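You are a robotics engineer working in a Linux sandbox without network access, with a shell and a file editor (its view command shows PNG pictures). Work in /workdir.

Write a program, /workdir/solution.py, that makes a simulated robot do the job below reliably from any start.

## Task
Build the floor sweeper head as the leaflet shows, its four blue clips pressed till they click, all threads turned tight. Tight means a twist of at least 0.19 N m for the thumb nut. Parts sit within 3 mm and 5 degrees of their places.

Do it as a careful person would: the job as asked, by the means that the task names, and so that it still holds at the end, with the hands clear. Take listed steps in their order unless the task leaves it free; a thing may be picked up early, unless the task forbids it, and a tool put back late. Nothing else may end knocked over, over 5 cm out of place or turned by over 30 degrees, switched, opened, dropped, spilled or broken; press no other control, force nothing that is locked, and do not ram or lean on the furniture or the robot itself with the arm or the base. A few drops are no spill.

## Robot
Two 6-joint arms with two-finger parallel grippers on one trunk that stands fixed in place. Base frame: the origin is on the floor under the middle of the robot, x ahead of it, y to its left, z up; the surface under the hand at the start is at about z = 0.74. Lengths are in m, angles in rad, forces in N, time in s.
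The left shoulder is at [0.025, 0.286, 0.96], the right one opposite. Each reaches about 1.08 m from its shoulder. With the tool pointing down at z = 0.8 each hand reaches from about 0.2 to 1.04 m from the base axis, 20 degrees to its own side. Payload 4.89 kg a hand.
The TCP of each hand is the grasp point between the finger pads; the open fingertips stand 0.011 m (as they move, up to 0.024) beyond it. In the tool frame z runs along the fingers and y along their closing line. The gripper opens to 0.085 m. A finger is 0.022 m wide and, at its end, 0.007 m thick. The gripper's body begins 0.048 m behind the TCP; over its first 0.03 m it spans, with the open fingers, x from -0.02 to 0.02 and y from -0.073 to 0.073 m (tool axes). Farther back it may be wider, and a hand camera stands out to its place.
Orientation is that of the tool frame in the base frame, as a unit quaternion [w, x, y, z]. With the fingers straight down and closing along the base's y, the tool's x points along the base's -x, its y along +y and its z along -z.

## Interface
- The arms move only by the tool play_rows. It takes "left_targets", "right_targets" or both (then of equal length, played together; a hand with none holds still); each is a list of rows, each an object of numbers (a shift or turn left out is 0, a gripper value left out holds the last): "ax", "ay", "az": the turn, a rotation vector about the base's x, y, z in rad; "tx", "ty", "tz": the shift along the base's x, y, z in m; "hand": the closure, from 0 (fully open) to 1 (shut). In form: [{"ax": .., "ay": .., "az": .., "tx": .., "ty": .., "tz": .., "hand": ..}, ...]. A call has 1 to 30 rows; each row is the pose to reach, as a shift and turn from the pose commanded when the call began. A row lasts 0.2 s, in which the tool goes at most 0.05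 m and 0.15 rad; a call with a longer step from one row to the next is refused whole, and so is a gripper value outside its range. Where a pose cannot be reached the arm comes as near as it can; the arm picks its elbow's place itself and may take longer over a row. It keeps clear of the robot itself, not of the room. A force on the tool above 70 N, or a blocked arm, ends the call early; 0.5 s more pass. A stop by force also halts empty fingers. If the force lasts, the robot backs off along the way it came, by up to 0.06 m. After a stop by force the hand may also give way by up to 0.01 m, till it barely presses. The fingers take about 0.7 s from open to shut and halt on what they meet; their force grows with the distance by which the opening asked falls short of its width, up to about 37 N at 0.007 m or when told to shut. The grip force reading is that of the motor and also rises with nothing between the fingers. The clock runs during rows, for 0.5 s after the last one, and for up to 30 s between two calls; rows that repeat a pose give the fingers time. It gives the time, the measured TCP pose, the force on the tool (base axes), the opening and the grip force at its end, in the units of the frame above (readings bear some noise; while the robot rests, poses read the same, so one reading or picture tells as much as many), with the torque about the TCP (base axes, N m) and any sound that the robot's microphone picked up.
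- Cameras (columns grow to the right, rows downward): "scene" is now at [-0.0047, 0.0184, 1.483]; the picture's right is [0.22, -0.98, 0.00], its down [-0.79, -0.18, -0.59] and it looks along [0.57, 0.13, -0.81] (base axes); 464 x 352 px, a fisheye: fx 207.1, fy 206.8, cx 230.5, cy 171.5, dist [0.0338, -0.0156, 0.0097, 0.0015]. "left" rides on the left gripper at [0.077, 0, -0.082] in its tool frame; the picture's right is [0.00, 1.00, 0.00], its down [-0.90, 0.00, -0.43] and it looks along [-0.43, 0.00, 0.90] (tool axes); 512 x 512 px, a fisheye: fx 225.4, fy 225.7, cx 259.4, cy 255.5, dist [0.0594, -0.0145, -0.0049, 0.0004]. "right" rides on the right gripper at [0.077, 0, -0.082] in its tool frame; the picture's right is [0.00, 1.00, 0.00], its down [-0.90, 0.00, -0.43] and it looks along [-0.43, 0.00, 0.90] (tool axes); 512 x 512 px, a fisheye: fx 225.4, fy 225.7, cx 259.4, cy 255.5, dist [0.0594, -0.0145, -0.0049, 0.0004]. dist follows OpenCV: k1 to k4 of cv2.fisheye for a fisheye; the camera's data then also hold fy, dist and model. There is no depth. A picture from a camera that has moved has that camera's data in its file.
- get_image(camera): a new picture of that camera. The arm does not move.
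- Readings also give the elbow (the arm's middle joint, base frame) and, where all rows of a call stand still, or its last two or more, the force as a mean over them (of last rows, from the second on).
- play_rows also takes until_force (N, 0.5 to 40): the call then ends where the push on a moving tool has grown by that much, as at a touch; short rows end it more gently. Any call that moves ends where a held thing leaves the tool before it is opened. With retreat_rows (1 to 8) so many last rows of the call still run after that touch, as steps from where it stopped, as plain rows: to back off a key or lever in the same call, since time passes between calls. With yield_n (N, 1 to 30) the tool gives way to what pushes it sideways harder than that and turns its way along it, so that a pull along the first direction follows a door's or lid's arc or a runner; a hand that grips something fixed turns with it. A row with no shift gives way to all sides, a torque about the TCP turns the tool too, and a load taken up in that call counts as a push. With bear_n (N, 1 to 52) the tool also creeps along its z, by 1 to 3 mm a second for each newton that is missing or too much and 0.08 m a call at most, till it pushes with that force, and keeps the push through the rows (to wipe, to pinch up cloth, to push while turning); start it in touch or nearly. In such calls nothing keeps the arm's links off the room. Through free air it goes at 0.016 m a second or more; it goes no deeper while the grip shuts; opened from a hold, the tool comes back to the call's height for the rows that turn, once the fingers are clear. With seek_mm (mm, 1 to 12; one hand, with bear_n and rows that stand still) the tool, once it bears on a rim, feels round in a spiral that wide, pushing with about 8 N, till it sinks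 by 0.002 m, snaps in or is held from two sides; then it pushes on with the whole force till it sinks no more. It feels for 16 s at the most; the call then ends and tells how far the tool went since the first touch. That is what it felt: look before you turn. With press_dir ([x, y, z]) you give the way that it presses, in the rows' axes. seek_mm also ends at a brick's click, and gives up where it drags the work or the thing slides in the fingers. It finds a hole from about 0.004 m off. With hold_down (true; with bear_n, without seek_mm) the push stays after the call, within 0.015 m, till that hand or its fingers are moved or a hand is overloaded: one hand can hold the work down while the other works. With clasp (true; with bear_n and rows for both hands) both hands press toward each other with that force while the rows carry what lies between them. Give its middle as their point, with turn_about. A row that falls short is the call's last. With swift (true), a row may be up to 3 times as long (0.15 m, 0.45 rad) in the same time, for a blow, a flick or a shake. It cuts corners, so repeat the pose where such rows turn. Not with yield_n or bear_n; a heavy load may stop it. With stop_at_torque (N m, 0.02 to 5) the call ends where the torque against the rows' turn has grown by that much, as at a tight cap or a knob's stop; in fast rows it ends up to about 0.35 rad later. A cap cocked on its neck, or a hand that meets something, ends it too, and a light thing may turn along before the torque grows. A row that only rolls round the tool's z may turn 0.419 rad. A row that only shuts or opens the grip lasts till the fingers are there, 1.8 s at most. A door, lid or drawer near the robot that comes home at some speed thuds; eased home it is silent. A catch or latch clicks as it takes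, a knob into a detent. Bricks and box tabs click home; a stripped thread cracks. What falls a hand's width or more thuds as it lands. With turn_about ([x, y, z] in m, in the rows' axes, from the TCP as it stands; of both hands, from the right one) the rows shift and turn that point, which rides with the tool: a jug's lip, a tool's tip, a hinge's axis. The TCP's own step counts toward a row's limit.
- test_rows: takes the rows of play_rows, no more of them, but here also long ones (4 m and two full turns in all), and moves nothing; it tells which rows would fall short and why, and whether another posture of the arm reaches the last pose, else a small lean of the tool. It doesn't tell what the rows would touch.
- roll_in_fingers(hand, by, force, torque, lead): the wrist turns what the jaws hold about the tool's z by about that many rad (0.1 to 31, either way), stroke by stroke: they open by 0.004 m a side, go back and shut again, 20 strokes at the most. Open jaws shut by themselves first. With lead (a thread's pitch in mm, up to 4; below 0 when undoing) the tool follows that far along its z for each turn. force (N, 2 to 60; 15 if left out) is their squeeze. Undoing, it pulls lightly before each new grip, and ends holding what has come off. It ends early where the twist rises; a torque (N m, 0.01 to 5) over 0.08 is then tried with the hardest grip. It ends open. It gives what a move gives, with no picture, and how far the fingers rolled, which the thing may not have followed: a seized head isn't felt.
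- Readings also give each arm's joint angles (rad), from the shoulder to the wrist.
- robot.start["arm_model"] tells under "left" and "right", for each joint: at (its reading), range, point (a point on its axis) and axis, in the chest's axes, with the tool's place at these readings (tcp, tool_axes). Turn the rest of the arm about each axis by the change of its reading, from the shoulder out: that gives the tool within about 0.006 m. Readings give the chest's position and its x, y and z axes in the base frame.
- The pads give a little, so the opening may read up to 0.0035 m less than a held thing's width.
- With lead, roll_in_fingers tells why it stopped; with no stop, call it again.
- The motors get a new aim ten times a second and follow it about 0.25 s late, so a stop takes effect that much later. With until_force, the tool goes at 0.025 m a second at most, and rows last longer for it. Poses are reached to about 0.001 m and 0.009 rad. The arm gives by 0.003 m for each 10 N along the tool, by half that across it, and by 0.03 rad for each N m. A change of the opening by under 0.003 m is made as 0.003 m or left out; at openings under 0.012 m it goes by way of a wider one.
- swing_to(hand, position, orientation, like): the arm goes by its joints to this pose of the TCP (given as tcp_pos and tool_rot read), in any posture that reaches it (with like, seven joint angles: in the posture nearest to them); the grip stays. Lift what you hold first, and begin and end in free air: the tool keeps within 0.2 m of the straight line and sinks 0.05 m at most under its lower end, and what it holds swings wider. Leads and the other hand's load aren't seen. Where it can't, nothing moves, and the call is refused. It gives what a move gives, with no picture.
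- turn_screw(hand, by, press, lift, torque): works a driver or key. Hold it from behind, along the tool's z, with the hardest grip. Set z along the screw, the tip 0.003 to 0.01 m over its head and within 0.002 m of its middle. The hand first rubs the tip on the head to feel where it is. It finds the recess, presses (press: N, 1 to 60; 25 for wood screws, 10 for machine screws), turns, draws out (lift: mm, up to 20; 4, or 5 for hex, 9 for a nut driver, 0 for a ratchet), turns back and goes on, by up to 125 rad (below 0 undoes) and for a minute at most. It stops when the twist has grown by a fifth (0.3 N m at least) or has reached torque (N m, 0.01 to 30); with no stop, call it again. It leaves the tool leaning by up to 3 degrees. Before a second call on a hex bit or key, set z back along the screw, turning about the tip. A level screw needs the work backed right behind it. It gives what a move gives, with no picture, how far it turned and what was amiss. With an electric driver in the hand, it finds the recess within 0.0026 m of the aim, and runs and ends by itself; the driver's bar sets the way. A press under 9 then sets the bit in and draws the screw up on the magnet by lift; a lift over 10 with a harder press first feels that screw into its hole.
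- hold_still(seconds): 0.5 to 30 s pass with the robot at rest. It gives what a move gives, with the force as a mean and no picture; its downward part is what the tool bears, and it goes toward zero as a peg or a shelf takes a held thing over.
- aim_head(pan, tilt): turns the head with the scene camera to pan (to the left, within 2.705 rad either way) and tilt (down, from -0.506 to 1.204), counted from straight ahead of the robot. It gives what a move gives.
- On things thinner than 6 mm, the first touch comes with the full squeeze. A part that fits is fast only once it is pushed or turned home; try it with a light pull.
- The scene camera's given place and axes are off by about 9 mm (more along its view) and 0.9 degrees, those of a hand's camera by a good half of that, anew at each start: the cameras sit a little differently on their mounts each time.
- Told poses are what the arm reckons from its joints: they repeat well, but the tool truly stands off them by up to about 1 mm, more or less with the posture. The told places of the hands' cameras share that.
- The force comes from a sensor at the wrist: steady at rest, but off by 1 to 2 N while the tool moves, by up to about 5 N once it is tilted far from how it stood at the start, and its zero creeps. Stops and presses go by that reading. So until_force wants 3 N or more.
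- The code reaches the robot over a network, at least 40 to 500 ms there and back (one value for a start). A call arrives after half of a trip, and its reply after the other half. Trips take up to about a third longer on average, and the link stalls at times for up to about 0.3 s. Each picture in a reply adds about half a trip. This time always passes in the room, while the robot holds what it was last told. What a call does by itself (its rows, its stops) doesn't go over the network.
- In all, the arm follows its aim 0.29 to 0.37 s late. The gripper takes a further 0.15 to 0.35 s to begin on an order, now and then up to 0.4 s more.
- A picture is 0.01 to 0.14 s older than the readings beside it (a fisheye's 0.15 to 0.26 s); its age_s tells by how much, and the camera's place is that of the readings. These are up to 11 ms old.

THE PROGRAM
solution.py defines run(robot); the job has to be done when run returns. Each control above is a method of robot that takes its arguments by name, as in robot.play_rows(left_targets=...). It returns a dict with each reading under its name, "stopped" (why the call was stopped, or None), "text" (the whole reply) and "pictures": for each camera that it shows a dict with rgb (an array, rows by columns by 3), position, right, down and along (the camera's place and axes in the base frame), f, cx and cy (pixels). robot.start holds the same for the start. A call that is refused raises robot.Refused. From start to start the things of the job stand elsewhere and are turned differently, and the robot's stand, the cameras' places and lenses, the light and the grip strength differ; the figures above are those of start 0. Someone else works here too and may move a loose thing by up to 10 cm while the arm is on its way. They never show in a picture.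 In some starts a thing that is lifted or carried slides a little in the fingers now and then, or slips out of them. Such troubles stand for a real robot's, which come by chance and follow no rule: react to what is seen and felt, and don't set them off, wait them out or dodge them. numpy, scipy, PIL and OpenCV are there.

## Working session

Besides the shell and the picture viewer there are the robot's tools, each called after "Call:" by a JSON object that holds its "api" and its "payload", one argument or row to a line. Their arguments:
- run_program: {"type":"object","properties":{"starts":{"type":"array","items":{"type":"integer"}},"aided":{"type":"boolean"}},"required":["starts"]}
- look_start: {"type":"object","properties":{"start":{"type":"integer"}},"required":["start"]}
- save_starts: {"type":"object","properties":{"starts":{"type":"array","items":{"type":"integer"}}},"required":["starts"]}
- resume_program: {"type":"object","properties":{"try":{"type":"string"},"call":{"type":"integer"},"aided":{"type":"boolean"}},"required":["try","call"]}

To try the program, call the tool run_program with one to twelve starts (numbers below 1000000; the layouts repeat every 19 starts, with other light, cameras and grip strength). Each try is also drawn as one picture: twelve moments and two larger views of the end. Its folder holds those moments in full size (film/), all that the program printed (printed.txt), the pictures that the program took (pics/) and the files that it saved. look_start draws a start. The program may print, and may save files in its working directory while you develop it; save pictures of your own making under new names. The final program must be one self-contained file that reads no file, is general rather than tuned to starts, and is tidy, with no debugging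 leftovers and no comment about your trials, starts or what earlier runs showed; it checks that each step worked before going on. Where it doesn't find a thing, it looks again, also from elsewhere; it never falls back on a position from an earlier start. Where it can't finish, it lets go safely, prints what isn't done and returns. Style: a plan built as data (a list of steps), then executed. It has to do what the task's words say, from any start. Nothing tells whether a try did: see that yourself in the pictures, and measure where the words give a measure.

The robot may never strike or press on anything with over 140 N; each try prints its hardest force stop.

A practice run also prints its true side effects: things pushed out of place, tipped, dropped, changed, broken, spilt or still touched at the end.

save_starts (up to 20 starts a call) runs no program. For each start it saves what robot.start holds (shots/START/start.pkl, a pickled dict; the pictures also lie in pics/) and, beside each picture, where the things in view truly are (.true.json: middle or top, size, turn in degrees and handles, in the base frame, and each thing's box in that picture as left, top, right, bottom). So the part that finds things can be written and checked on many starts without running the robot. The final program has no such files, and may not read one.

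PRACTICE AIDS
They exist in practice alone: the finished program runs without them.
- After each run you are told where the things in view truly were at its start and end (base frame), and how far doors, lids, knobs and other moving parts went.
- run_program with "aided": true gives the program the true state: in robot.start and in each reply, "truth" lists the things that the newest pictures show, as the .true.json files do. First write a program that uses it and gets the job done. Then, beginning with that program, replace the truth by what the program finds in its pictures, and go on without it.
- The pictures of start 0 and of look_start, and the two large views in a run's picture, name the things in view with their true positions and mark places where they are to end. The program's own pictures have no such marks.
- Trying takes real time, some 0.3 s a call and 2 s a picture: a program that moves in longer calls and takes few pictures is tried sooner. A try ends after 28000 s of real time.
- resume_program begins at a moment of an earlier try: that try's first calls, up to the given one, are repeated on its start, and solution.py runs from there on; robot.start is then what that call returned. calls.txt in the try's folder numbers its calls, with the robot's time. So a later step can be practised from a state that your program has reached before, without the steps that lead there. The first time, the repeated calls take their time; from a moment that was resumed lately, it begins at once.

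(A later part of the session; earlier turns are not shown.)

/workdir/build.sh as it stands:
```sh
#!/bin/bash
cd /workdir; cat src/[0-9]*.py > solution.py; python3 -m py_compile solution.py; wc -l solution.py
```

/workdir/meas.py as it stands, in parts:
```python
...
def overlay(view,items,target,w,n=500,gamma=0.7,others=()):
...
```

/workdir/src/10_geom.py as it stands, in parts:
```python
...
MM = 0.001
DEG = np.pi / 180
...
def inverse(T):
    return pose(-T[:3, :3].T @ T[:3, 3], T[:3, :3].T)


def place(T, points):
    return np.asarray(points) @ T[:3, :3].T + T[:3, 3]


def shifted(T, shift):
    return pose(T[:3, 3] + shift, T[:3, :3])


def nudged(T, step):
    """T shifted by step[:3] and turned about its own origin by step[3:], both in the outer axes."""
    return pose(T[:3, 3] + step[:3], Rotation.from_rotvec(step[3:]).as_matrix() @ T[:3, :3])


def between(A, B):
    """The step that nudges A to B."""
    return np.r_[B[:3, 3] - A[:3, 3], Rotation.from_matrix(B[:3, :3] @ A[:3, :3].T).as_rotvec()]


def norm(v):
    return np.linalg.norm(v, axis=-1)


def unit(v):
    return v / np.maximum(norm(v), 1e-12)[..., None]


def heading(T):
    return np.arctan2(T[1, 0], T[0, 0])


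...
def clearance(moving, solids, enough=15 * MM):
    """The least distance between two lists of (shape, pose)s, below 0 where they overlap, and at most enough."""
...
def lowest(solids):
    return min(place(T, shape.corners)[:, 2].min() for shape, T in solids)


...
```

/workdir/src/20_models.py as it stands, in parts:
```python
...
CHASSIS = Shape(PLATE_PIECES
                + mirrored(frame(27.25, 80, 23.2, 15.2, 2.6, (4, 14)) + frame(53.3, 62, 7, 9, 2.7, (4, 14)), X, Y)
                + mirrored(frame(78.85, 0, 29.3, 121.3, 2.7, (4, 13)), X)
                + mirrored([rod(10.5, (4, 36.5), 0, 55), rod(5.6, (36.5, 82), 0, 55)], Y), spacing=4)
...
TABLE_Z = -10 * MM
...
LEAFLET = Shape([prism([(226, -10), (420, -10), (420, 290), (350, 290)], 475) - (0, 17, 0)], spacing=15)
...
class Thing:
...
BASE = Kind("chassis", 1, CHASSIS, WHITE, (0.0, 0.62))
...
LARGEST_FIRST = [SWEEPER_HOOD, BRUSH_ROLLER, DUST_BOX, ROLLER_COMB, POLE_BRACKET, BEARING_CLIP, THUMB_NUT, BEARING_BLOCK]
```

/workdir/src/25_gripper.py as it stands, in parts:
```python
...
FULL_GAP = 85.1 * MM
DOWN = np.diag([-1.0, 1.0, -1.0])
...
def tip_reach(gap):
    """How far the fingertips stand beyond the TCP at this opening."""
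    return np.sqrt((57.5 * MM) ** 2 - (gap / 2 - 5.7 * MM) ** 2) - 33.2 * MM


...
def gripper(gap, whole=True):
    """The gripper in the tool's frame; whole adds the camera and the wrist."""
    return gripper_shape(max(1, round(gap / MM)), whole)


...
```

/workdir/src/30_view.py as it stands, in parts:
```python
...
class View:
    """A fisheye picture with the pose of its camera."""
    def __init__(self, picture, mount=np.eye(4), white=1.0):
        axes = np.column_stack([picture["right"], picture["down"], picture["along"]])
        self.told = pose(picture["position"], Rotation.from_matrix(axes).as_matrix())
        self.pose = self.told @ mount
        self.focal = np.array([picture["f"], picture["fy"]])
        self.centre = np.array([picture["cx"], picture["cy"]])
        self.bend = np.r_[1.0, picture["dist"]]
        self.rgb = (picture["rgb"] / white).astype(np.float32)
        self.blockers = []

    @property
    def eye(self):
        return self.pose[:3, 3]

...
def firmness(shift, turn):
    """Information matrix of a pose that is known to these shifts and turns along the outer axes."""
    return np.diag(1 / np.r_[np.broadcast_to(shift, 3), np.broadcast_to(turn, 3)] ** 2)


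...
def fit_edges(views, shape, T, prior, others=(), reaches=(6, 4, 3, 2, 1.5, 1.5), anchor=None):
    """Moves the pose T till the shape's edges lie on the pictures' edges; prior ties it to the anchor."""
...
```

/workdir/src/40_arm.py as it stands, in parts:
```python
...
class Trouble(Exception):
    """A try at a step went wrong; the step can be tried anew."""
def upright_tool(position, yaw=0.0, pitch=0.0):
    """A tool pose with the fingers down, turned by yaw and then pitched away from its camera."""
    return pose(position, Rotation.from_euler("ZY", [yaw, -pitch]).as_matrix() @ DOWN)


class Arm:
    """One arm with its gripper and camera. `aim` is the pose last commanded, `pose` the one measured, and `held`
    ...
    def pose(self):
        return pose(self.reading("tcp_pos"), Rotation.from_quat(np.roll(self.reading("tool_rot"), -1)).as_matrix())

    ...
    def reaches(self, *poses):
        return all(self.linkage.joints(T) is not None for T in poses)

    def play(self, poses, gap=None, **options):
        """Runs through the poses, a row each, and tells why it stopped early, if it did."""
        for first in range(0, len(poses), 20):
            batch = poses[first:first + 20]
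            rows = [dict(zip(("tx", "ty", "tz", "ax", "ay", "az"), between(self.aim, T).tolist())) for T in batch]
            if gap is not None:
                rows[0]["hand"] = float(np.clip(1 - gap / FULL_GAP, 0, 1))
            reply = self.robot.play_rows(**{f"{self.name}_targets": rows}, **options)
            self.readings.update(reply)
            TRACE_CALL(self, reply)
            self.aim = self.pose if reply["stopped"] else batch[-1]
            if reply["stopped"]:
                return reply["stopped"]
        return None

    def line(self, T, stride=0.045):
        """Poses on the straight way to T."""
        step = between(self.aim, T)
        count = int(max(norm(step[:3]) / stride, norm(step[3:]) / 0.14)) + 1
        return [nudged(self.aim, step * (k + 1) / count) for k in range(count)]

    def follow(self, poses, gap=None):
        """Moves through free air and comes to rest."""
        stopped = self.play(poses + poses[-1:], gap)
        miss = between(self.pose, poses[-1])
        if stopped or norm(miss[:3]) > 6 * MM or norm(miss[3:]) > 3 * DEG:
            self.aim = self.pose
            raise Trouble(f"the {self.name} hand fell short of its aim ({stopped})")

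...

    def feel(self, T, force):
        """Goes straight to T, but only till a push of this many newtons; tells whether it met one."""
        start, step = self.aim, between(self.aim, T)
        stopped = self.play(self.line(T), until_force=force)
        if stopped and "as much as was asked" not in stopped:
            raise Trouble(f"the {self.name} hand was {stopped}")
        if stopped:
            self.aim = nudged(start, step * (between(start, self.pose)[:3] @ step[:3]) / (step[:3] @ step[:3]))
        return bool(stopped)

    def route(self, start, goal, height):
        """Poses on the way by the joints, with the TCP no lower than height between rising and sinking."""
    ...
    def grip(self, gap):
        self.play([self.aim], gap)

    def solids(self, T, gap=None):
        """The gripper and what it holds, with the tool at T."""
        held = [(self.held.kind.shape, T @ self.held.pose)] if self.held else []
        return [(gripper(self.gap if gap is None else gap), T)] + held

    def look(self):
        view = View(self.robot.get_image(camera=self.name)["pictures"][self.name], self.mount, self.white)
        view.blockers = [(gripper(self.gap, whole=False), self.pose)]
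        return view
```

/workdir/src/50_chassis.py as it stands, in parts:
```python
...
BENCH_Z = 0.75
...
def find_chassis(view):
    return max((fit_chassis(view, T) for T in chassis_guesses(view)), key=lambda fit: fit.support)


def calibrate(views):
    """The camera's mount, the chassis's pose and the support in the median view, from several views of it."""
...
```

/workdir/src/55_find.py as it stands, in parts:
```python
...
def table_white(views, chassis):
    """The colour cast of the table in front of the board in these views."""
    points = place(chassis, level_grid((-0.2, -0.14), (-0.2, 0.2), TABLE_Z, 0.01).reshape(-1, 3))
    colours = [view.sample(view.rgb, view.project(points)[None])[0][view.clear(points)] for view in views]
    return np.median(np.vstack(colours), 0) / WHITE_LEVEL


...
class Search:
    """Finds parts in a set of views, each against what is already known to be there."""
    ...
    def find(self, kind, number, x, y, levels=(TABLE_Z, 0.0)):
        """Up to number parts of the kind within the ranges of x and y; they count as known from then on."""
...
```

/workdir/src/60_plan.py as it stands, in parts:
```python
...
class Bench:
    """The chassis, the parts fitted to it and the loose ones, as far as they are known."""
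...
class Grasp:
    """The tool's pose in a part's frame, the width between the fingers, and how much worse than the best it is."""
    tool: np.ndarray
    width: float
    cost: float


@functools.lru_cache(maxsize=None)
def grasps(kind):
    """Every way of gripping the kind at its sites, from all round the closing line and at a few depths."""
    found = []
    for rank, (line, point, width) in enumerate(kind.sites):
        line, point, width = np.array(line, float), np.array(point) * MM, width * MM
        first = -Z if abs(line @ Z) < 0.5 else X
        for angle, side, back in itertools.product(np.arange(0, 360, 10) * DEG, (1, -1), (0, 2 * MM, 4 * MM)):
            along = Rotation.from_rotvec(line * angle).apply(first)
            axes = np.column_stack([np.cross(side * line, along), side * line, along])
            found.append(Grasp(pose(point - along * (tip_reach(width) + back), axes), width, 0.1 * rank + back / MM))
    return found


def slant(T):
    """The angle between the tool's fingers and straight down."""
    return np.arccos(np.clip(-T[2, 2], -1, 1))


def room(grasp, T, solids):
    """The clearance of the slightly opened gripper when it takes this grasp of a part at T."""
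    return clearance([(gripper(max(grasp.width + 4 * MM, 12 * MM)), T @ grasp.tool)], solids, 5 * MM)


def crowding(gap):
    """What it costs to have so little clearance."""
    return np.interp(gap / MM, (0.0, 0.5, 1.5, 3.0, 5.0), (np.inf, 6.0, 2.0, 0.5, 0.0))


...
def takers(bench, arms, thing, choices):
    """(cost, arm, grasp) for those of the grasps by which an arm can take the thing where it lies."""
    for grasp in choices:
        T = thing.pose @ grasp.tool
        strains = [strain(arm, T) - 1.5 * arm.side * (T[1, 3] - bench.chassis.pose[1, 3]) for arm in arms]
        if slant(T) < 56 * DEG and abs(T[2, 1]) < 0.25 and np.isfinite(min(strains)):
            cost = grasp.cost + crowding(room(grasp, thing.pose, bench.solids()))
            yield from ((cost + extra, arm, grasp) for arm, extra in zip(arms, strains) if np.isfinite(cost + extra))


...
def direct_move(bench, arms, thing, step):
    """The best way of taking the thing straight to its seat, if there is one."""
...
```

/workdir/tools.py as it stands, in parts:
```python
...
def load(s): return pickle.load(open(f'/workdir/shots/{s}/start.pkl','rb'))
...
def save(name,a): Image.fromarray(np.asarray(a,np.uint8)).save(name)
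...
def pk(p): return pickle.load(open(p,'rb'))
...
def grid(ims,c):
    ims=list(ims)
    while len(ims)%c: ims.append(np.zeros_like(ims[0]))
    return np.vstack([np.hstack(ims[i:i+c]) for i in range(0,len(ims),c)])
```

```bash
cd /workdir && python - <<'EOF'
s=open('src/60_plan.py').read()
s=s.replace('''def room(grasp, T, solids):
    """The clearance of the slightly opened gripper when it takes this grasp of a part at T."""
    return clearance([(gripper(max(grasp.width + 4 * MM, 12 * MM)), T @ grasp.tool)], solids, 5 * MM)
''','''def room(grasp, T, solids):
    """The clearance of the slightly opened gripper when it takes this grasp of a part at T."""
    return clearance([(gripper(grasp.opening), T @ grasp.tool)], solids, 5 * MM)
''').replace('''    cost: float


@functools''','''    cost: float

    @property
    def opening(self):
        return max(self.width + 4 * MM, 12 * MM)


@functools''').replace('''            found.append(Grasp(pose(point - along * (tip_reach(width) + back), axes), width, 0.1 * rank + back / MM))
    return found
''','''            found.append(Grasp(pose(point - along * (tip_reach(width) + back), axes), width, 0.1 * rank + back / MM))
    return found
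''').replace('''            cost = grasp.cost + crowding(room(grasp, thing.pose, bench.solids()))
''','''            if room(grasp, thing.pose, [thing.solid]) < MM:
                continue
            cost = grasp.cost + crowding(room(grasp, thing.pose, bench.solids(thing)))
''')
open('src/60_plan.py','w').write(s)

s=open('src/40_arm.py').read()
s=s.replace('''            self.aim = self.pose if reply["stopped"] else batch[-1]
            if reply["stopped"]:
                return reply["stopped"]
        return None
''','''            self.aim = self.pose if reply["stopped"] or "bear_n" in options else batch[-1]
            if reply["stopped"]:
                return reply["stopped"]
        return None

    def settle(self):
        """Draws the aim toward the measured pose, in free air and at rest, so that the two do not drift apart."""
        miss = between(self.aim, self.pose)
        self.aim = nudged(self.aim, miss if norm(miss[:3]) > 1.2 * MM else miss / 2)
        return miss
''').replace('''        miss = between(self.pose, poses[-1])
        if stopped or norm(miss[:3]) > 6 * MM or norm(miss[3:]) > 3 * DEG:
            self.aim = self.pose
            raise''','''        miss = self.settle()
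        if stopped or norm(miss[:3]) > 12 * MM or norm(miss[3:]) > 3 * DEG:
            raise''').replace('''    def feel(self, T, force):
        """Goes straight to T, but only till a push of this many newtons; tells whether it met one."""
        start, step = self.aim, between(self.aim, T)
        stopped = self.play(self.line(T), until_force=force)
''','''    def feel(self, T, force=4.0, gap=None):
        """Goes straight to T, but only till a push of this many newtons; tells whether it met one."""
        start, step = self.aim, between(self.aim, T)
        stopped = self.play(self.line(T), gap, until_force=force)
''')
open('src/40_arm.py','w').write(s)
EOF
cat > src/70_job.py <<'EOF'


# ---------------------------------------------------------------- doing the job

def grip_firmness(tool, T, shift, turn):
    """Information on the pose T of a held part that may have slid and turned so far about the fingertips."""
    axes, lever = tool[:3, :3], T[:3, 3] - place(tool, 20 * MM * Z)
    spread = np.block([[axes, np.cross(axes.T, lever).T], [np.zeros((3, 3)), axes]])
    return np.linalg.inv(spread @ np.linalg.inv(firmness(shift, turn)) @ spread.T)


class Job:
    def __init__(self, robot):
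        readings = dict(robot.start)
        self.robot = robot
        self.arms = [Arm(robot, readings, name) for name in ("left", "right")]
        self.bench = None

    # -------- getting about

    def other(self, arm):
        return self.arms[arm is self.arms[0]]

    def park(self, arm):
        spot = upright_tool((0.42, 0.5 * arm.side, 1.0))
        if norm(arm.aim[:3, 3] - spot[:3, 3]) > 0.02:
            self.travel(arm, spot)

    def above(self, arm, T, gap=None):
        """The tool pose T, raised till the hand and what it holds are clear of everything on the bench."""
        free = self.bench.free_height if self.bench else BENCH_Z + 0.12
        return shifted(T, Z * max(0.0, free - lowest(arm.solids(T, gap))))

    def travel(self, arm, T, gap=None):
        """Takes the hand to T over everything on the bench, and round the leaflet."""
        height = max(self.above(arm, shifted(P, -Z))[2, 3] for P in (arm.aim, T))
        leaflet = [(LEAFLET, self.bench.chassis.pose)] if self.bench else []
        for pull in (0.0, 0.08, 0.16):
            stops = [arm.aim] + [shifted(P, (-pull, 0, max(0.0, height - P[2, 3]))) for P in (arm.aim, T) if pull] + [T]
            legs = [arm.route(A, B, height) for A, B in zip(stops, stops[1:])]
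            if all(legs):
                ends = min(clearance(arm.solids(P), leaflet) for P in (arm.aim, T))
                if all(clearance(arm.solids(P), leaflet) >= 0.6 * ends - MM for leg in legs for P in leg):
                    return arm.follow(sum(legs, []), gap)
        raise Trouble(f"no free way for the {arm.name} hand")

    def go(self, arm, T, gap=None):
        self.park(self.other(arm))
        self.travel(arm, T, gap)

    def lookout(self, arm, point, yaws, rise=0.0):
        """A tool pose over the point, at the first of these yaws that the arm can take, or as near as it can get."""
        toward = unit((arm.base - point) * (1, 1, 0))
        for back, yaw in itertools.product(np.arange(0, 0.3, 0.02), yaws):
            T = shifted(self.above(arm, upright_tool(point + back * toward, yaw), FULL_GAP), Z * rise)
            if arm.reaches(T) and clearance(arm.solids(T, FULL_GAP), [(LEAFLET, self.bench.chassis.pose)]) > 10 * MM:
                return T
        raise Trouble(f"the {arm.name} hand cannot look there")

    def view_from(self, arm, T):
        self.go(arm, T, FULL_GAP)
        return arm.look()

    # -------- finding things

    def find_base(self):
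        """Finds the chassis, and with it how each hand's camera sits and tints."""
        for x, y in ((0.62, 0.1), (0.72, 0.1), (0.55, -0.1), (0.55, 0.3)):
            fit = find_chassis(self.view_from(self.arms[0], upright_tool((x, y, 1.0))))
            if fit.support > 0.3:
                break
        else:
            raise Trouble("the chassis is not to be seen")
        found = []
        for arm in self.arms:
            centre = np.r_[fit.pose[:2, 3], BENCH_Z]
            ahead = unit((centre - arm.base) * (1, 1, 0))
            poses = [upright_tool(centre - 0.03 * ahead + 0.14 * Z, np.arctan2(ahead[1], ahead[0]) + yaw * DEG, pitch * DEG)
                     for yaw, pitch in ((0, 0), (-95, 0), (-40, 30), (40, 30), (95, 0))]
            views = [self.view_from(arm, T) for T in poses if arm.reaches(T)]
            arm.mount, chassis, support = calibrate(views)
            if support < 0.3:
                raise Trouble(f"the {arm.name} camera does not make out the chassis")
            arm.white = table_white(views, chassis)
            found.append(chassis)
            self.bench = Bench(nudged(found[0], between(found[0], chassis) / 2))
            self.views += self.sweep(arm)

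    def sweep(self, arm, shift=0.0):
        """Pictures of the arm's half of the table."""
        chassis = self.bench.chassis.pose
        spots = ((0.16, 0.06), (0.16, 0.24), (0.14, 0.42), (0.02, 0.44), (0.02, 0.28), (0.02, 0.14))
        return [self.view_from(arm, self.lookout(arm, place(chassis, (x - shift, (y + shift) * arm.side, 0)), [heading(chassis)], 0.06))
                for x, y in spots]

    def survey(self, views, levels=(TABLE_Z, 0.0)):
        """Finds all loose parts anew."""
        bench = self.bench
        bench.loose = []
        search = Search(views, bench.chassis.pose, bench.things())
        x, y, _ = bench.chassis.pose[:3, 3]
        for kind in LARGEST_FIRST:
            number = kind.number - sum(thing.kind is kind for thing in bench.fitted)
            if number:
                bench.loose += search.find(kind, number, (x - 0.28, x + 0.33), (y - 0.6, y + 0.6), levels)

    def inspect(self, arm, thing, yaw):
        """Looks at a loose thing from two sides, ending over it at this yaw, and corrects its pose."""
        bench, spot = self.bench, thing.middle
        views = [self.view_from(arm, self.lookout(arm, spot, yaws))
                 for yaws in (yaw + np.array([-80, 80]) * DEG * np.sign(np.sin(yaw) + 1e-9), [yaw, 0.0])]
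        for reach in (20 * MM, 120 * MM):
            reach += thing.kind.shape.radius
            search = Search(views, bench.chassis.pose, bench.things(thing))
            found = search.find(thing.kind, 1, spot[0] + np.array([-reach, reach]), spot[1] + np.array([-reach, reach]))
            if found:
                TRACE("inspect", thing.kind.name, "moved", show(thing.middle - found[0].middle), LOG[-1][1:3], LOG[-1][4])
                thing.pose = found[0].pose
                return
        bench.loose.remove(thing)
        raise Trouble(f"a {thing.kind.name} is no longer where it was")

    # -------- taking and fitting

    def pick(self, arm, thing, grasp):
        T = thing.pose @ grasp.tool
        spare = min(room(grasp, thing.pose, self.bench.solids(thing)), room(grasp, thing.pose, [thing.solid]) + 3 * MM)
        gap = grasp.opening + np.clip(spare - 1.5 * MM, 0, 3.5 * MM) * (1 if grasp.width < 5 * MM else 2)
        near = T @ pose(-35 * MM * Z)
        self.go(arm, self.above(arm, near, gap), gap)
        if slant(T) > 3 * DEG and arm.feel(near) or arm.feel(T) and norm(between(arm.pose, T)[:3]) > 1.5 * MM:
            raise Trouble(f"the fingers met something on the way to a {thing.kind.name}")
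        arm.grip(max(0.0, grasp.width - 9 * MM))
        if not grasp.width - 4.5 * MM < arm.gap < grasp.width + 1.5 * MM:
            raise Trouble(f"the fingers did not close on a {thing.kind.name} as they should")
        held = inverse(arm.pose) @ thing.pose
        ideal = inverse(grasp.tool)
        arm.held = Thing(thing.kind, shifted(ideal, between(ideal, held)[:3] * (1, 0, 1)))
        self.bench.loose.remove(thing)

    def sight(self, arm, slide):
        """Fits the held part, which may have slid so far, and the chassis in one picture; gives the chassis's pose."""
        view, tool, held, bench = arm.look(), arm.pose, arm.held, self.bench
        view.blockers = [(gripper(arm.gap + 2 * MM, whole=False), tool)]
        T = tool @ held.pose
        prior = grip_firmness(tool, T, (slide, 0.3 * MM, slide / 3), (0.3 * DEG, slide / (40 * MM), 0.3 * DEG))
        part = fit_edges([view], held.kind.shape, T, prior, (), (8, 5, 3, 2, 1.5, 1.5))
        if part.support < 0.2:
            raise Trouble(f"the {held.kind.name} is not in the fingers as it was")
        step = between(held.pose, inverse(tool) @ part.pose)
        held.pose = inverse(tool) @ part.pose
        others = [thing.solid for thing in bench.things(bench.chassis)] + [(held.kind.shape, part.pose)]
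        base = fit_edges([view], CHASSIS, bench.chassis.pose, firmness((MM, MM, 0.5 * MM), 0.15 * DEG), others, (3, 2, 1.5, 1.5))
        TRACE("sight: part", show(step), round(part.support, 2), part.count, "chassis", show(between(bench.chassis.pose, base.pose)), round(base.support, 2), base.count)
        KEEP("sight", view, [(held.kind, part.pose), (BASE, base.pose)], tool=tool, gap=arm.gap)
        return base.pose if base.support > 0.25 else bench.chassis.pose

    def seat(self, arm, step, target):
        """Brings the held part home, and tells by how much it stands above its seat then."""
        bench, held = self.bench, arm.held
        place_on_chassis = inverse(bench.chassis.pose) @ target

        def tool_at(height, aside=(0, 0)):
            return shifted(target, (*aside, height)) @ inverse(held.pose)

        def height():
            return (arm.pose @ held.pose)[2, 3] - target[2, 3]

        def level(chassis):
            seat = chassis @ place_on_chassis
            return pose(seat[:3, 3], heading(seat) * Z)

        hover, goal = (step.entry + 4) * MM, step.drop * MM
        self.go(arm, self.above(arm, tool_at(hover)))
        target = level(self.sight(arm, 3 * MM))
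        if arm.feel(tool_at(hover)):
            raise Trouble(f"the {held.kind.name} met something above its seat")
        arm.settle()
        target = level(self.sight(arm, MM))
        arm.play([tool_at(hover - MM)])
        arm.feel(tool_at(goal if goal else -2 * MM), 5)
        TRACE("inserted: height", round(height() / MM, 2), "lateral", show(between(target, arm.pose @ held.pose)), arm.force)
        if height() > goal + 1.5 * MM and step.finish == "set":
            arm.play([arm.aim] * 2, bear_n=9, seek_mm=3)
            TRACE("sought: height", round(height() / MM, 2), "lateral", show(between(target, arm.pose @ held.pose)), arm.force)
        return target, height

    def let_go(self, arm, width):
        arm.held = None
        arm.grip(max(width + 5 * MM, 12 * MM))
        arm.move(self.above(arm, arm.aim, FULL_GAP))

    def check(self, arm, thing):
        arm.grip(FULL_GAP)
        view = arm.look()
        fit = fit_edges([view], thing.kind.shape, thing.pose, firmness(1.5 * MM, 3 * DEG), self.bench.solids()[3:], (4, 3, 2, 1.5, 1.5))
        TRACE("check", show(between(thing.pose, fit.pose)), round(fit.support, 2), fit.count)
        KEEP("check", view, [(thing.kind, fit.pose)])

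    def fit(self, step):
        bench = self.bench
        options = [(direct_move(bench, self.arms, thing, step), thing) for thing in bench.loose if thing.kind is step.kind]
        move, thing = min((option for option in options if option[0]), key=lambda option: option[0].cost)
        self.inspect(move.arm, thing, heading(thing.pose @ move.grasp.tool @ pose(turn=DOWN)))
        move = direct_move(bench, [move.arm], thing, step)
        arm = move.arm
        TRACE("move", arm.name, round(move.cost, 1), "width", move.grasp.width, "at", show(thing.pose))
        self.pick(arm, thing, move.grasp)
        target, height = self.seat(arm, step, move.target)
        if step.finish == "click":
            for force in (12, 20, 28):
                arm.play([arm.aim] * 4, bear_n=force)
                TRACE("pressed", force, round(height() / MM, 2), arm.force)
        if step.finish == "screw":
            for _ in range(4):
                reply = self.robot.roll_in_fingers(hand=arm.name, by=12.0, lead=1.0, torque=0.3)
                arm.readings.update(reply); arm.aim = arm.pose
                TRACE("rolled", round(height() / MM, 2), reply["text"])
        self.let_go(arm, move.grasp.width)
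        fitted = Thing(step.kind, target)
        self.check(arm, fitted)
        bench.fitted.append(fitted)
EOF
git init -q . 2>/dev/null; printf 'runs\nshots\ntmp\npics\nstart0\n__pycache__\n' > .gitignore
mv src/90_run.py tmp/old_run.py
cat > src/95_dev.py <<'EOF'


import pickle as _pickle, json as _json, os as _os, time as _time
np.set_printoptions(suppress=True, linewidth=200, legacy="1.25")
_KINDS = {k.name: k for k in LARGEST_FIRST + [BASE]}
_kept = []


def show(v):
    v = np.asarray(v)
    if v.shape == (4, 4):
        v = between(np.eye(4), v)
    return " ".join(f"{x:.2f}" for x in v * np.array([1000, 1000, 1000, 57.3, 57.3, 57.3])[:len(v)])


def TRACE(*a):
    print(f"[{_Counter.n}]", *a, flush=True)


def TRACE_CALL(arm, reply):
    extra = {k: v for k, v in reply.items() if k not in _Counter.usual and v and not k.endswith("mean force")}
    if reply["stopped"] and "as much as was asked" not in reply["stopped"] or extra:
        TRACE("   reply:", reply["stopped"], extra)


def KEEP(tag, view, items, **more):
    _kept.append(dict(tag=tag, call=_Counter.n, picture=view.picture, pose=view.pose, white=view.white, items=[(k.name, T) for k, T in items], **more))
    _pickle.dump(_kept[-1], open(f"keep_{_Counter.n:03d}_{tag}.pkl", "wb"))


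class _Counter:
    n = 0
    usual = set()

    def __init__(self, robot, start):
        self._robot, self.start, self.Refused = robot, start, robot.Refused

    def __getattr__(self, name):
        def call(**kw):
            reply = getattr(self._robot, name)(**kw)
            _Counter.n += 1
            if "pictures" in reply and name == "get_image":
                pass
            open("replies.txt", "a").write(f"--- {_Counter.n} {name} { {k: v for k, v in kw.items() if 'targets' not in k} }\n{reply['text']}\n")
            return reply
        return call


def _dump(job, index):
    things = lambda ts: [(t.kind.name, t.pose) for t in ts]
    state = dict(index=index, calls=_Counter.n, start={k: v for k, v in job.robot.start.items() if k not in ("pictures", "truth")},
                 readings={k: v for k, v in job.arms[0].readings.items() if k not in ("pictures", "truth")},
                 arms=[(a.mount, a.white, a.aim) for a in job.arms], chassis=job.bench.chassis.pose,
                 fitted=things(job.bench.fitted), loose=things(job.bench.loose))
    _pickle.dump(state, open(f"state_{index:02d}.pkl", "wb"))
    TRACE(f"== state {index} at call {_Counter.n}, t {job.arms[0].readings['t']}, cpu {_time.process_time():.0f}")


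def _begin(robot):
    config = _json.load(open("/workdir/dev.json"))
    resumed = robot.start.get("t", 1) > 0
    state = _pickle.load(open(config["state"], "rb")) if resumed else None
    proxy = _Counter(robot, state["start"] if resumed else robot.start)
    _Counter.usual = set(proxy.start) | {"truth", "pictures"}
    job = Job(proxy)
    if resumed:
        _Counter.n = state["calls"]
        job.arms[0].readings.update(state["readings"])
        for arm, (arm.mount, arm.white, arm.aim) in zip(job.arms, state["arms"]):
            pass
        job.bench = Bench(state["chassis"])
        job.bench.fitted, job.bench.loose = ([Thing(_KINDS[n], T) for n, T in state[key]] for key in ("fitted", "loose"))
    return job, state["index"] if resumed else None, config


def run(robot):
    job, index, config = _begin(robot)
    if index is None:
        job.views = []
        job.find_base()
        job.survey(job.views)
        TRACE("found", [(t.kind.name.split()[-1], show(t.middle)) for t in job.bench.loose])
        index = 0
        _dump(job, 0)
    for i in range(index, config.get("stop", len(PLAN))):
        job.fit(PLAN[i])
        _dump(job, i + 1)
EOF
python - <<'EOF'
s=open('/workdir/src/30_view.py').read()
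s=s.replace("        self.blockers = []\n","        self.blockers = []\n        self.picture, self.white = picture, white  # DEV\n")
open('/workdir/src/30_view.py','w').write(s)
EOF
echo '{"stop": 6}' > dev.json; ./build.sh; python -c "import solution"
```

```text
1315 solution.py
```

Call:
{"api": "run_program", "payload": {
  "starts": [17],
  "aided": true
}}

```text
start 17: the program ran to its end; ended at 301 s after 154 calls; force stops 0; side effects: none; picture: runs/007_start17/film.png
truly, at the start (base frame, m): bearing block middle [0.571, 0.274, 0.763], turned -89.0 degrees; bearing block middle [0.467, 0.267, 0.763], turned -104.0 degrees; bearing block middle [0.506, 0.348, 0.763], turned -80.0 degrees; bearing block middle [0.473, 0.4, 0.763], turned -19.0 degrees; brush roller middle [0.506, -0.141, 0.77], turned -90.0 degrees; roller comb middle [0.641, -0.141, 0.765], turned -90.0 degrees; dust box middle [0.746, 0.134, 0.764], turned -90.0 degrees; brush roller middle [0.576, -0.141, 0.77], turned -90.0 degrees; roller comb middle [0.686, -0.141, 0.765], turned -90.0 degrees; dust box middle [0.731, 0.013, 0.764], turned 109.0 degrees; sweeper hood middle [0.729, 0.481, 0.777], turned 103.0 degrees; pole bracket middle [0.686, 0.269, 0.774], turned 0.0 degrees; bearing clip middle [0.471, -0.303, 0.758], turned 52.0 degrees; bearing clip middle [0.674, -0.331, 0.758], turned 132.0 degrees; bearing clip middle [0.626, -0.244, 0.758], turned 46.0 degrees; bearing clip middle [0.769, -0.259, 0.758], turned 139.0 degrees
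truly, at the end (base frame, m): bearing block middle [0.553, 0.175, 0.767], turned -90.0 degrees; bearing block middle [0.607, 0.014, 0.767], turned -90.0 degrees; bearing block middle [0.607, 0.174, 0.767], turned -90.0 degrees; bearing block middle [0.553, 0.015, 0.767], turned -90.0 degrees; brush roller middle [0.608, 0.094, 0.769], turned -90.0 degrees; roller comb middle [0.641, -0.141, 0.765], turned -90.0 degrees; dust box middle [0.746, 0.134, 0.764], turned -90.0 degrees; brush roller middle [0.553, 0.094, 0.769], turned -90.0 degrees; roller comb middle [0.686, -0.141, 0.765], turned -90.0 degrees; dust box middle [0.731, 0.013, 0.764], turned 109.0 degrees; sweeper hood middle [0.729, 0.481, 0.777], turned 103.0 degrees; pole bracket middle [0.686, 0.269, 0.774], turned 0.0 degrees; bearing clip middle [0.471, -0.303, 0.758], turned 52.0 degrees; bearing clip middle [0.674, -0.331, 0.758], turned 132.0 degrees; bearing clip middle [0.626, -0.244, 0.758], turned 46.0 degrees; bearing clip middle [0.769, -0.259, 0.758], turned 139.0 degrees
se now lies on the row's line, as far along as the tool got"}
[133] inserted: height 0.82 lateral 0.52 -0.59 0.82 -0.51 -0.45 -0.29 [-0.6 -0.1  0.5]
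[134]    reply: None {"right joints allow a turn about the tool's z of": [4.014, -1.92]}
[135]    reply: None {"right joints allow a turn about the tool's z of": [4.014, -1.92]}
[136]    reply: None {"right joints allow a turn about the tool's z of": [4.014, -1.92]}
[137] check 0.12 -0.96 0.85 0.08 0.18 -0.23 0.46 166
[137] == state 5 at call 137, t 269.0, cpu 49
[138]    reply: None {"right joints allow a turn about the tool's z of": [2.967, -3.142]}
[140]    reply: None {"right joints allow a turn about the tool's z of": [4.363, -1.745]}
[141] inspect brush roller moved -0.38 -0.28 -0.01 (1.17, [(164, 0.73, 2), (161, 0.72, 2)]) 0.73
[141] move right 1.0 width 0.035 at 576.06 -140.80 751.72 3.72 1.31 179.92
[142]    reply: None {"right joints allow a turn about the tool's z of": [4.363, -1.745]}
[143]    reply: None {"right joints allow a turn about the tool's z of": [4.363, -1.745]}
[144]    reply: None {"right joints allow a turn about the tool's z of": [4.363, -1.745]}
[145]    reply: None {"right joints allow a turn about the tool's z of": [4.014, -2.094]}
[146] sight: part -0.22 -0.14 -0.69 -0.02 0.07 -0.16 0.57 140 chassis -0.77 0.09 -0.18 0.01 0.08 0.00 0.59 605
[147]    reply: None {"right joints allow a turn about the tool's z of": [4.014, -2.094]}
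[148] sight: part 0.21 -0.15 -0.04 -0.02 -0.22 0.07 0.37 141 chassis -0.55 0.61 -0.19 -0.02 0.07 -0.02 0.51 645
[149]    reply: None {"right joints allow a turn about the tool's z of": [4.014, -2.094]}
[150]    reply: stopped in row 1 (right hand): the force on the tool changed by as much as was asked; the commanded pose now lies on the row's line, as far along as the tool got {"right joints allow a turn about the tool's z of": [4.014, -2.094], 'stopped in row 1 (right hand)': "the force on the tool changed by as much as was asked; the commanded pose now lies on the row's line, as far along as the tool got"}
[150] inserted: height 1.46 lateral 0.43 -0.76 1.46 -0.42 0.11 -0.07 [-0.9  0.2  1.1]
[151]    reply: None {"right joints allow a turn about the tool's z of": [4.014, -2.094]}
[152]    reply: None {"right joints allow a turn about the tool's z of": [4.014, -2.094]}
[153]    reply: None {"right joints allow a turn about the tool's z of": [4.014, -2.094]}
[154] check 0.24 -1.11 1.54 -0.57 0.51 -0.03 0.52 165
[154] == state 6 at call 154, t 300.3, cpu 51
```

```bash
cd /workdir && python - <<'EOF'
s=open('src/95_dev.py').read()
s=s.replace('''and not k.endswith("mean force")}''','''and not k.endswith("mean force") and "joints allow" not in k and not k.startswith("stopped")}''')
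open('src/95_dev.py','w').write(s)
EOF
cat > log.sh <<'EOF'
#!/bin/bash
# log.sh RUN [from] [to]
d=$(ls -d runs/$1* | tail -1); grep -v "reply: None {\"\(left\|right\) joints allow[^}]*\]}$" $d/printed.txt | grep -v "as much as was asked; the commanded.*as far along as the tool got\"}$" | sed -n "${2:-1},${3:-400}p" | cut -c1-${W:-260}
EOF
chmod +x log.sh; ./log.sh 007; git add -A >/dev/null; git commit -qm "find + first handling"
```

```text
[48] found [('hood', '729.06 480.73 776.66'), ('roller', '506.23 -140.35 769.07'), ('roller', '576.40 -140.82 769.20'), ('box', '745.71 133.85 764.20'), ('box', '730.98 12.92 764.35'), ('comb', '686.58 -140.67 764.13'), ('comb', '638.63 -141.34 764.40'), ('bra
[48] == state 0 at call 48, t 73.2, cpu 37
[53] inspect bearing block moved 0.03 0.00 -0.28 (1.1, [(138, 0.6, 2), (88, 0.59, -2), (67, 0.47, 0), (62, 0.43, 0)]) 0.6
[53] move left 0.3 width 0.014 at 506.05 347.86 750.27 2.19 -0.45 -169.40
[58] sight: part -0.07 0.18 0.85 -0.07 0.11 0.04 0.59 133 chassis -0.01 0.28 -0.28 -0.12 -0.07 0.03 0.61 1528
[60] sight: part 0.40 -0.17 0.08 0.01 0.30 -0.01 0.59 133 chassis 0.00 0.15 -0.01 -0.04 -0.01 -0.00 0.61 1223
[62] inserted: height 1.15 lateral -0.22 -0.07 1.15 0.06 -0.04 -0.06 [-0.3  0.2  1.3]
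[66] check 0.17 -0.08 0.73 0.18 -1.31 -0.14 0.77 127
[66] == state 1 at call 66, t 136.5, cpu 40
[70] inspect bearing block moved -0.59 -0.03 -0.58 (1.04, [(133, 0.57, 2), (82, 0.53, -2), (49, 0.4, 0), (47, 0.37, 0)]) 0.57
[70] move left 0.4 width 0.014 at 571.17 273.82 750.29 1.59 -0.29 -178.83
[75] sight: part -0.65 -0.07 0.53 0.03 1.45 0.00 0.69 122 chassis -0.01 0.04 0.09 -0.00 -0.00 -0.02 0.66 1263
[77] sight: part 0.39 0.16 -0.00 0.04 0.21 0.02 0.62 122 chassis -0.15 0.28 0.09 0.00 0.03 -0.07 0.6 1011
[79] inserted: height -0.06 lateral 0.19 0.67 -0.06 -0.07 -0.29 0.14 [1.6 0.  1.8]
[83] check -0.64 0.08 0.14 -0.36 -0.28 0.09 0.78 126
[83] == state 2 at call 83, t 166.2, cpu 42
[87] inspect bearing block moved 0.02 0.00 -0.69 (0.81, [(152, 0.62, 2), (97, 0.6, -2), (58, 0.43, 0), (54, 0.4, 0)]) 0.62
[87] move left 0.5 width 0.014 at 467.01 266.94 750.14 -1.55 -0.04 166.10
[92] sight: part 0.96 -0.38 0.77 -0.00 -0.08 -0.03 0.6 108 chassis -0.43 0.20 -0.22 0.08 -0.02 0.10 0.57 1455
[94] sight: part 0.23 0.00 0.04 -0.02 0.23 0.02 0.6 117 chassis -0.31 0.38 0.28 0.07 0.02 0.13 0.57 1146
[96] inserted: height 12.7 lateral 0.44 -0.21 12.70 -0.21 -0.19 0.20 [ 0.9 -0.8  0.8]
[97]    reply: stopped in row 2 (left hand): it sank and bears again, or is held from two sides; the commanded pose is now the measured one {"left joints allow a turn about the tool's z of": [3.491, -2.618], 'the left tool went since the first touch': [-0.0031
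[97] sought: height 2.5 lateral -2.26 -0.18 2.50 -0.32 -0.65 0.20 [-0.1  0.   1.5]
[101] check -0.81 -0.11 -0.45 -0.41 -0.43 -0.05 0.77 124
[101] == state 3 at call 101, t 200.7, cpu 44
[105] inspect bearing block moved 0.14 -0.26 0.04 (1.0, [(168, 0.68, 2), (112, 0.66, -2), (71, 0.49, 0), (57, 0.41, 0)]) 0.68
[105] move left 0.6 width 0.014 at 472.76 400.19 750.06 -0.23 -0.71 71.88
[110] sight: part -0.24 -0.32 0.90 -0.03 -0.20 -0.02 0.74 108 chassis -1.02 0.32 0.10 0.02 0.03 -0.02 0.62 1192
[112] sight: part 0.44 -0.03 0.05 -0.06 0.31 0.01 0.67 108 chassis -1.01 0.22 0.13 0.01 0.08 -0.03 0.59 934
[114] inserted: height 0.52 lateral 0.09 -0.11 0.52 0.21 -0.12 0.13 [ 0.4 -0.3  1.1]
[118] check 0.17 0.16 0.63 -0.32 -1.09 -0.26 0.74 126
[118] == state 4 at call 118, t 232.6, cpu 46
[123] inspect brush roller moved -0.65 0.03 -0.36 (1.18, [(150, 0.68, 2), (145, 0.67, 2)]) 0.68
[123] move right 0.6 width 0.035 at 505.75 -140.64 751.97 5.83 1.32 179.83
[129] sight: part 0.76 -0.17 -0.35 -0.01 -0.27 -0.41 0.61 142 chassis -0.81 -0.09 0.03 -0.03 0.06 0.03 0.52 718
[131] sight: part -0.32 -0.28 -0.13 -0.03 0.13 -0.01 0.41 142 chassis -0.65 0.35 0.21 -0.05 0.10 0.04 0.53 749
[133] inserted: height 0.82 lateral 0.52 -0.59 0.82 -0.51 -0.45 -0.29 [-0.6 -0.1  0.5]
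[137] check 0.12 -0.96 0.85 0.08 0.18 -0.23 0.46 166
[137] == state 5 at call 137, t 269.0, cpu 49
[141] inspect brush roller moved -0.38 -0.28 -0.01 (1.17, [(164, 0.73, 2), (161, 0.72, 2)]) 0.73
[141] move right 1.0 width 0.035 at 576.06 -140.80 751.72 3.72 1.31 179.92
[146] sight: part -0.22 -0.14 -0.69 -0.02 0.07 -0.16 0.57 140 chassis -0.77 0.09 -0.18 0.01 0.08 0.00 0.59 605
[148] sight: part 0.21 -0.15 -0.04 -0.02 -0.22 0.07 0.37 141 chassis -0.55 0.61 -0.19 -0.02 0.07 -0.02 0.51 645
[150] inserted: height 1.46 lateral 0.43 -0.76 1.46 -0.42 0.11 -0.07 [-0.9  0.2  1.1]
[154] check 0.24 -1.11 1.54 -0.57 0.51 -0.03 0.52 165
[154] == state 6 at call 154, t 300.3, cpu 51
bash: git: command not found
bash: git: command not found
```

View /workdir/runs/007_start17/film.png

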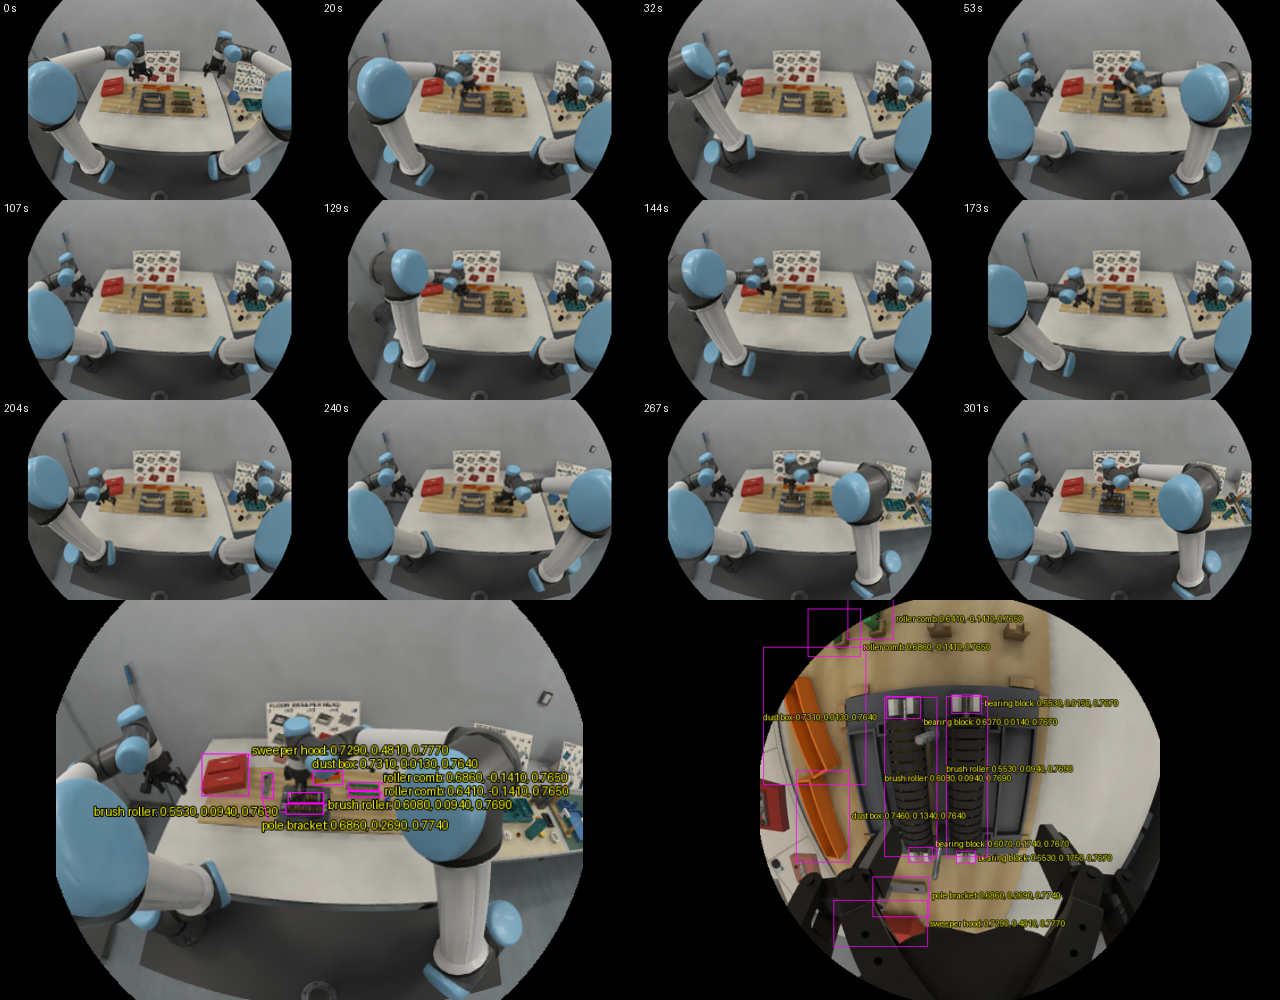

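```bash
cd /workdir && cat > bak.sh <<'EOF'
#!/bin/bash
mkdir -p bak; tar czf bak/src_$(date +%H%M)_$1.tgz src dev.json
EOF
chmod +x bak.sh; ./bak.sh first; cat > keep.py <<'EOF'
from meas import *
import sys,time,os
def TRACE(*a): pass
def TRACE_CALL(*a): pass
def KEEP(*a,**k): pass
KINDS={k.name:k for k in LARGEST_FIRST+[BASE]}
def rundir(r): return sorted(glob.glob(f'runs/{r}*'))[-1]
def kept(path):
    k=pk(path); v=View(k['picture'],white=k['white']); v.pose=k['pose']
    if 'tool' in k: v.blockers=[(gripper(k['gap']+2*MM,whole=False),k['tool'])]
    k['view']=v; k['solids']=[(KINDS[n].shape,T) for n,T in k['items']]
    return k
if __name__=='__main__':
    d=rundir(sys.argv[1]); ims=[]
    for c in sys.argv[3:]:
        k=kept(glob.glob(f'{d}/keep_{int(c):03d}_*.pkl')[0]); sh,T=k['solids'][0]
        ims.append(overlay(k['view'],k['solids'],place(T,sh.middle),float(sys.argv[2]),500 if len(sys.argv)<10 else 380))
    save('tmp/a.png',grid(ims,3 if len(sys.argv)<10 else 4))
EOF
cat > v9.py <<'EOF'
from keep import *
for c,felt in ((58,1.15),(60,1.15),(75,-0.06),(77,-0.06),(92,2.6),(94,2.6),(110,0.52),(112,0.52)):
    k=kept(f'runs/007_start17/keep_{c:03d}_sight.pkl'); sh,T=k['solids'][0]; tool=k['tool']
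    f=fit_edges([k['view']],sh,T,grip_firmness(tool,T,(5*MM,0.3*MM,5*MM),(0.3*DEG,3*DEG,0.3*DEG)),(),(3,2,1.5,1.5,1.5))
    print(c,felt,show(inverse(tool)@T)[:3],show(inverse(tool)@f.pose)[:3],round(f.support,2))
EOF
python v9.py; python keep.py 007 0.07 60 77 92 94 101 112; grep -A14 -- "--- 97 " runs/007_start17/replies.txt | cut -c1-200 | grep -v right_
```

```text
58 1.15 [-0.31  0.18 38.2 ] [-1.26  0.24 39.92] 0.68
60 1.15 [ 0.09  0.01 38.28] [-0.69 -0.03 39.8 ] 0.68
75 -0.06 [-0.47 -0.07 38.04] [-1.02 -0.04 39.  ] 0.72
77 -0.06 [-0.08  0.09 38.04] [ 0.04  0.11 37.91] 0.62
92 2.6 [ 0.7  -0.38 38.34] [-0.5  -0.42 40.7 ] 0.76
94 2.6 [ 0.93 -0.38 38.38] [-0.06 -0.32 40.33] 0.71
110 0.52 [-0.52 -0.32 38.64] [-0.91 -0.39 39.2 ] 0.78
112 0.52 [-0.09 -0.35 38.68] [-0.21 -0.34 38.94] 0.68
--- 97 play_rows {'bear_n': 9, 'seek_mm': 3}
t: 196.1
left_tcp_pos: [0.6062, 0.0146, 0.7949]
left_tool_rot: [0.007, -0.003, 1.0, -0.003]
left_force: [-0.1, 0.0, 1.5]
left_mean force: [-0.11, 0.06, 7.03]
left_moment: [0.07, 0.02, 0.01]
left_finger_gap: 0.0141
left_grip_force: 26.8
left_joint angles: [0.442, 0.677, 0.0, 1.604, 2.295, 1.573, 0.447]
left_elbow: [0.2978, 0.3, 1.291]
```

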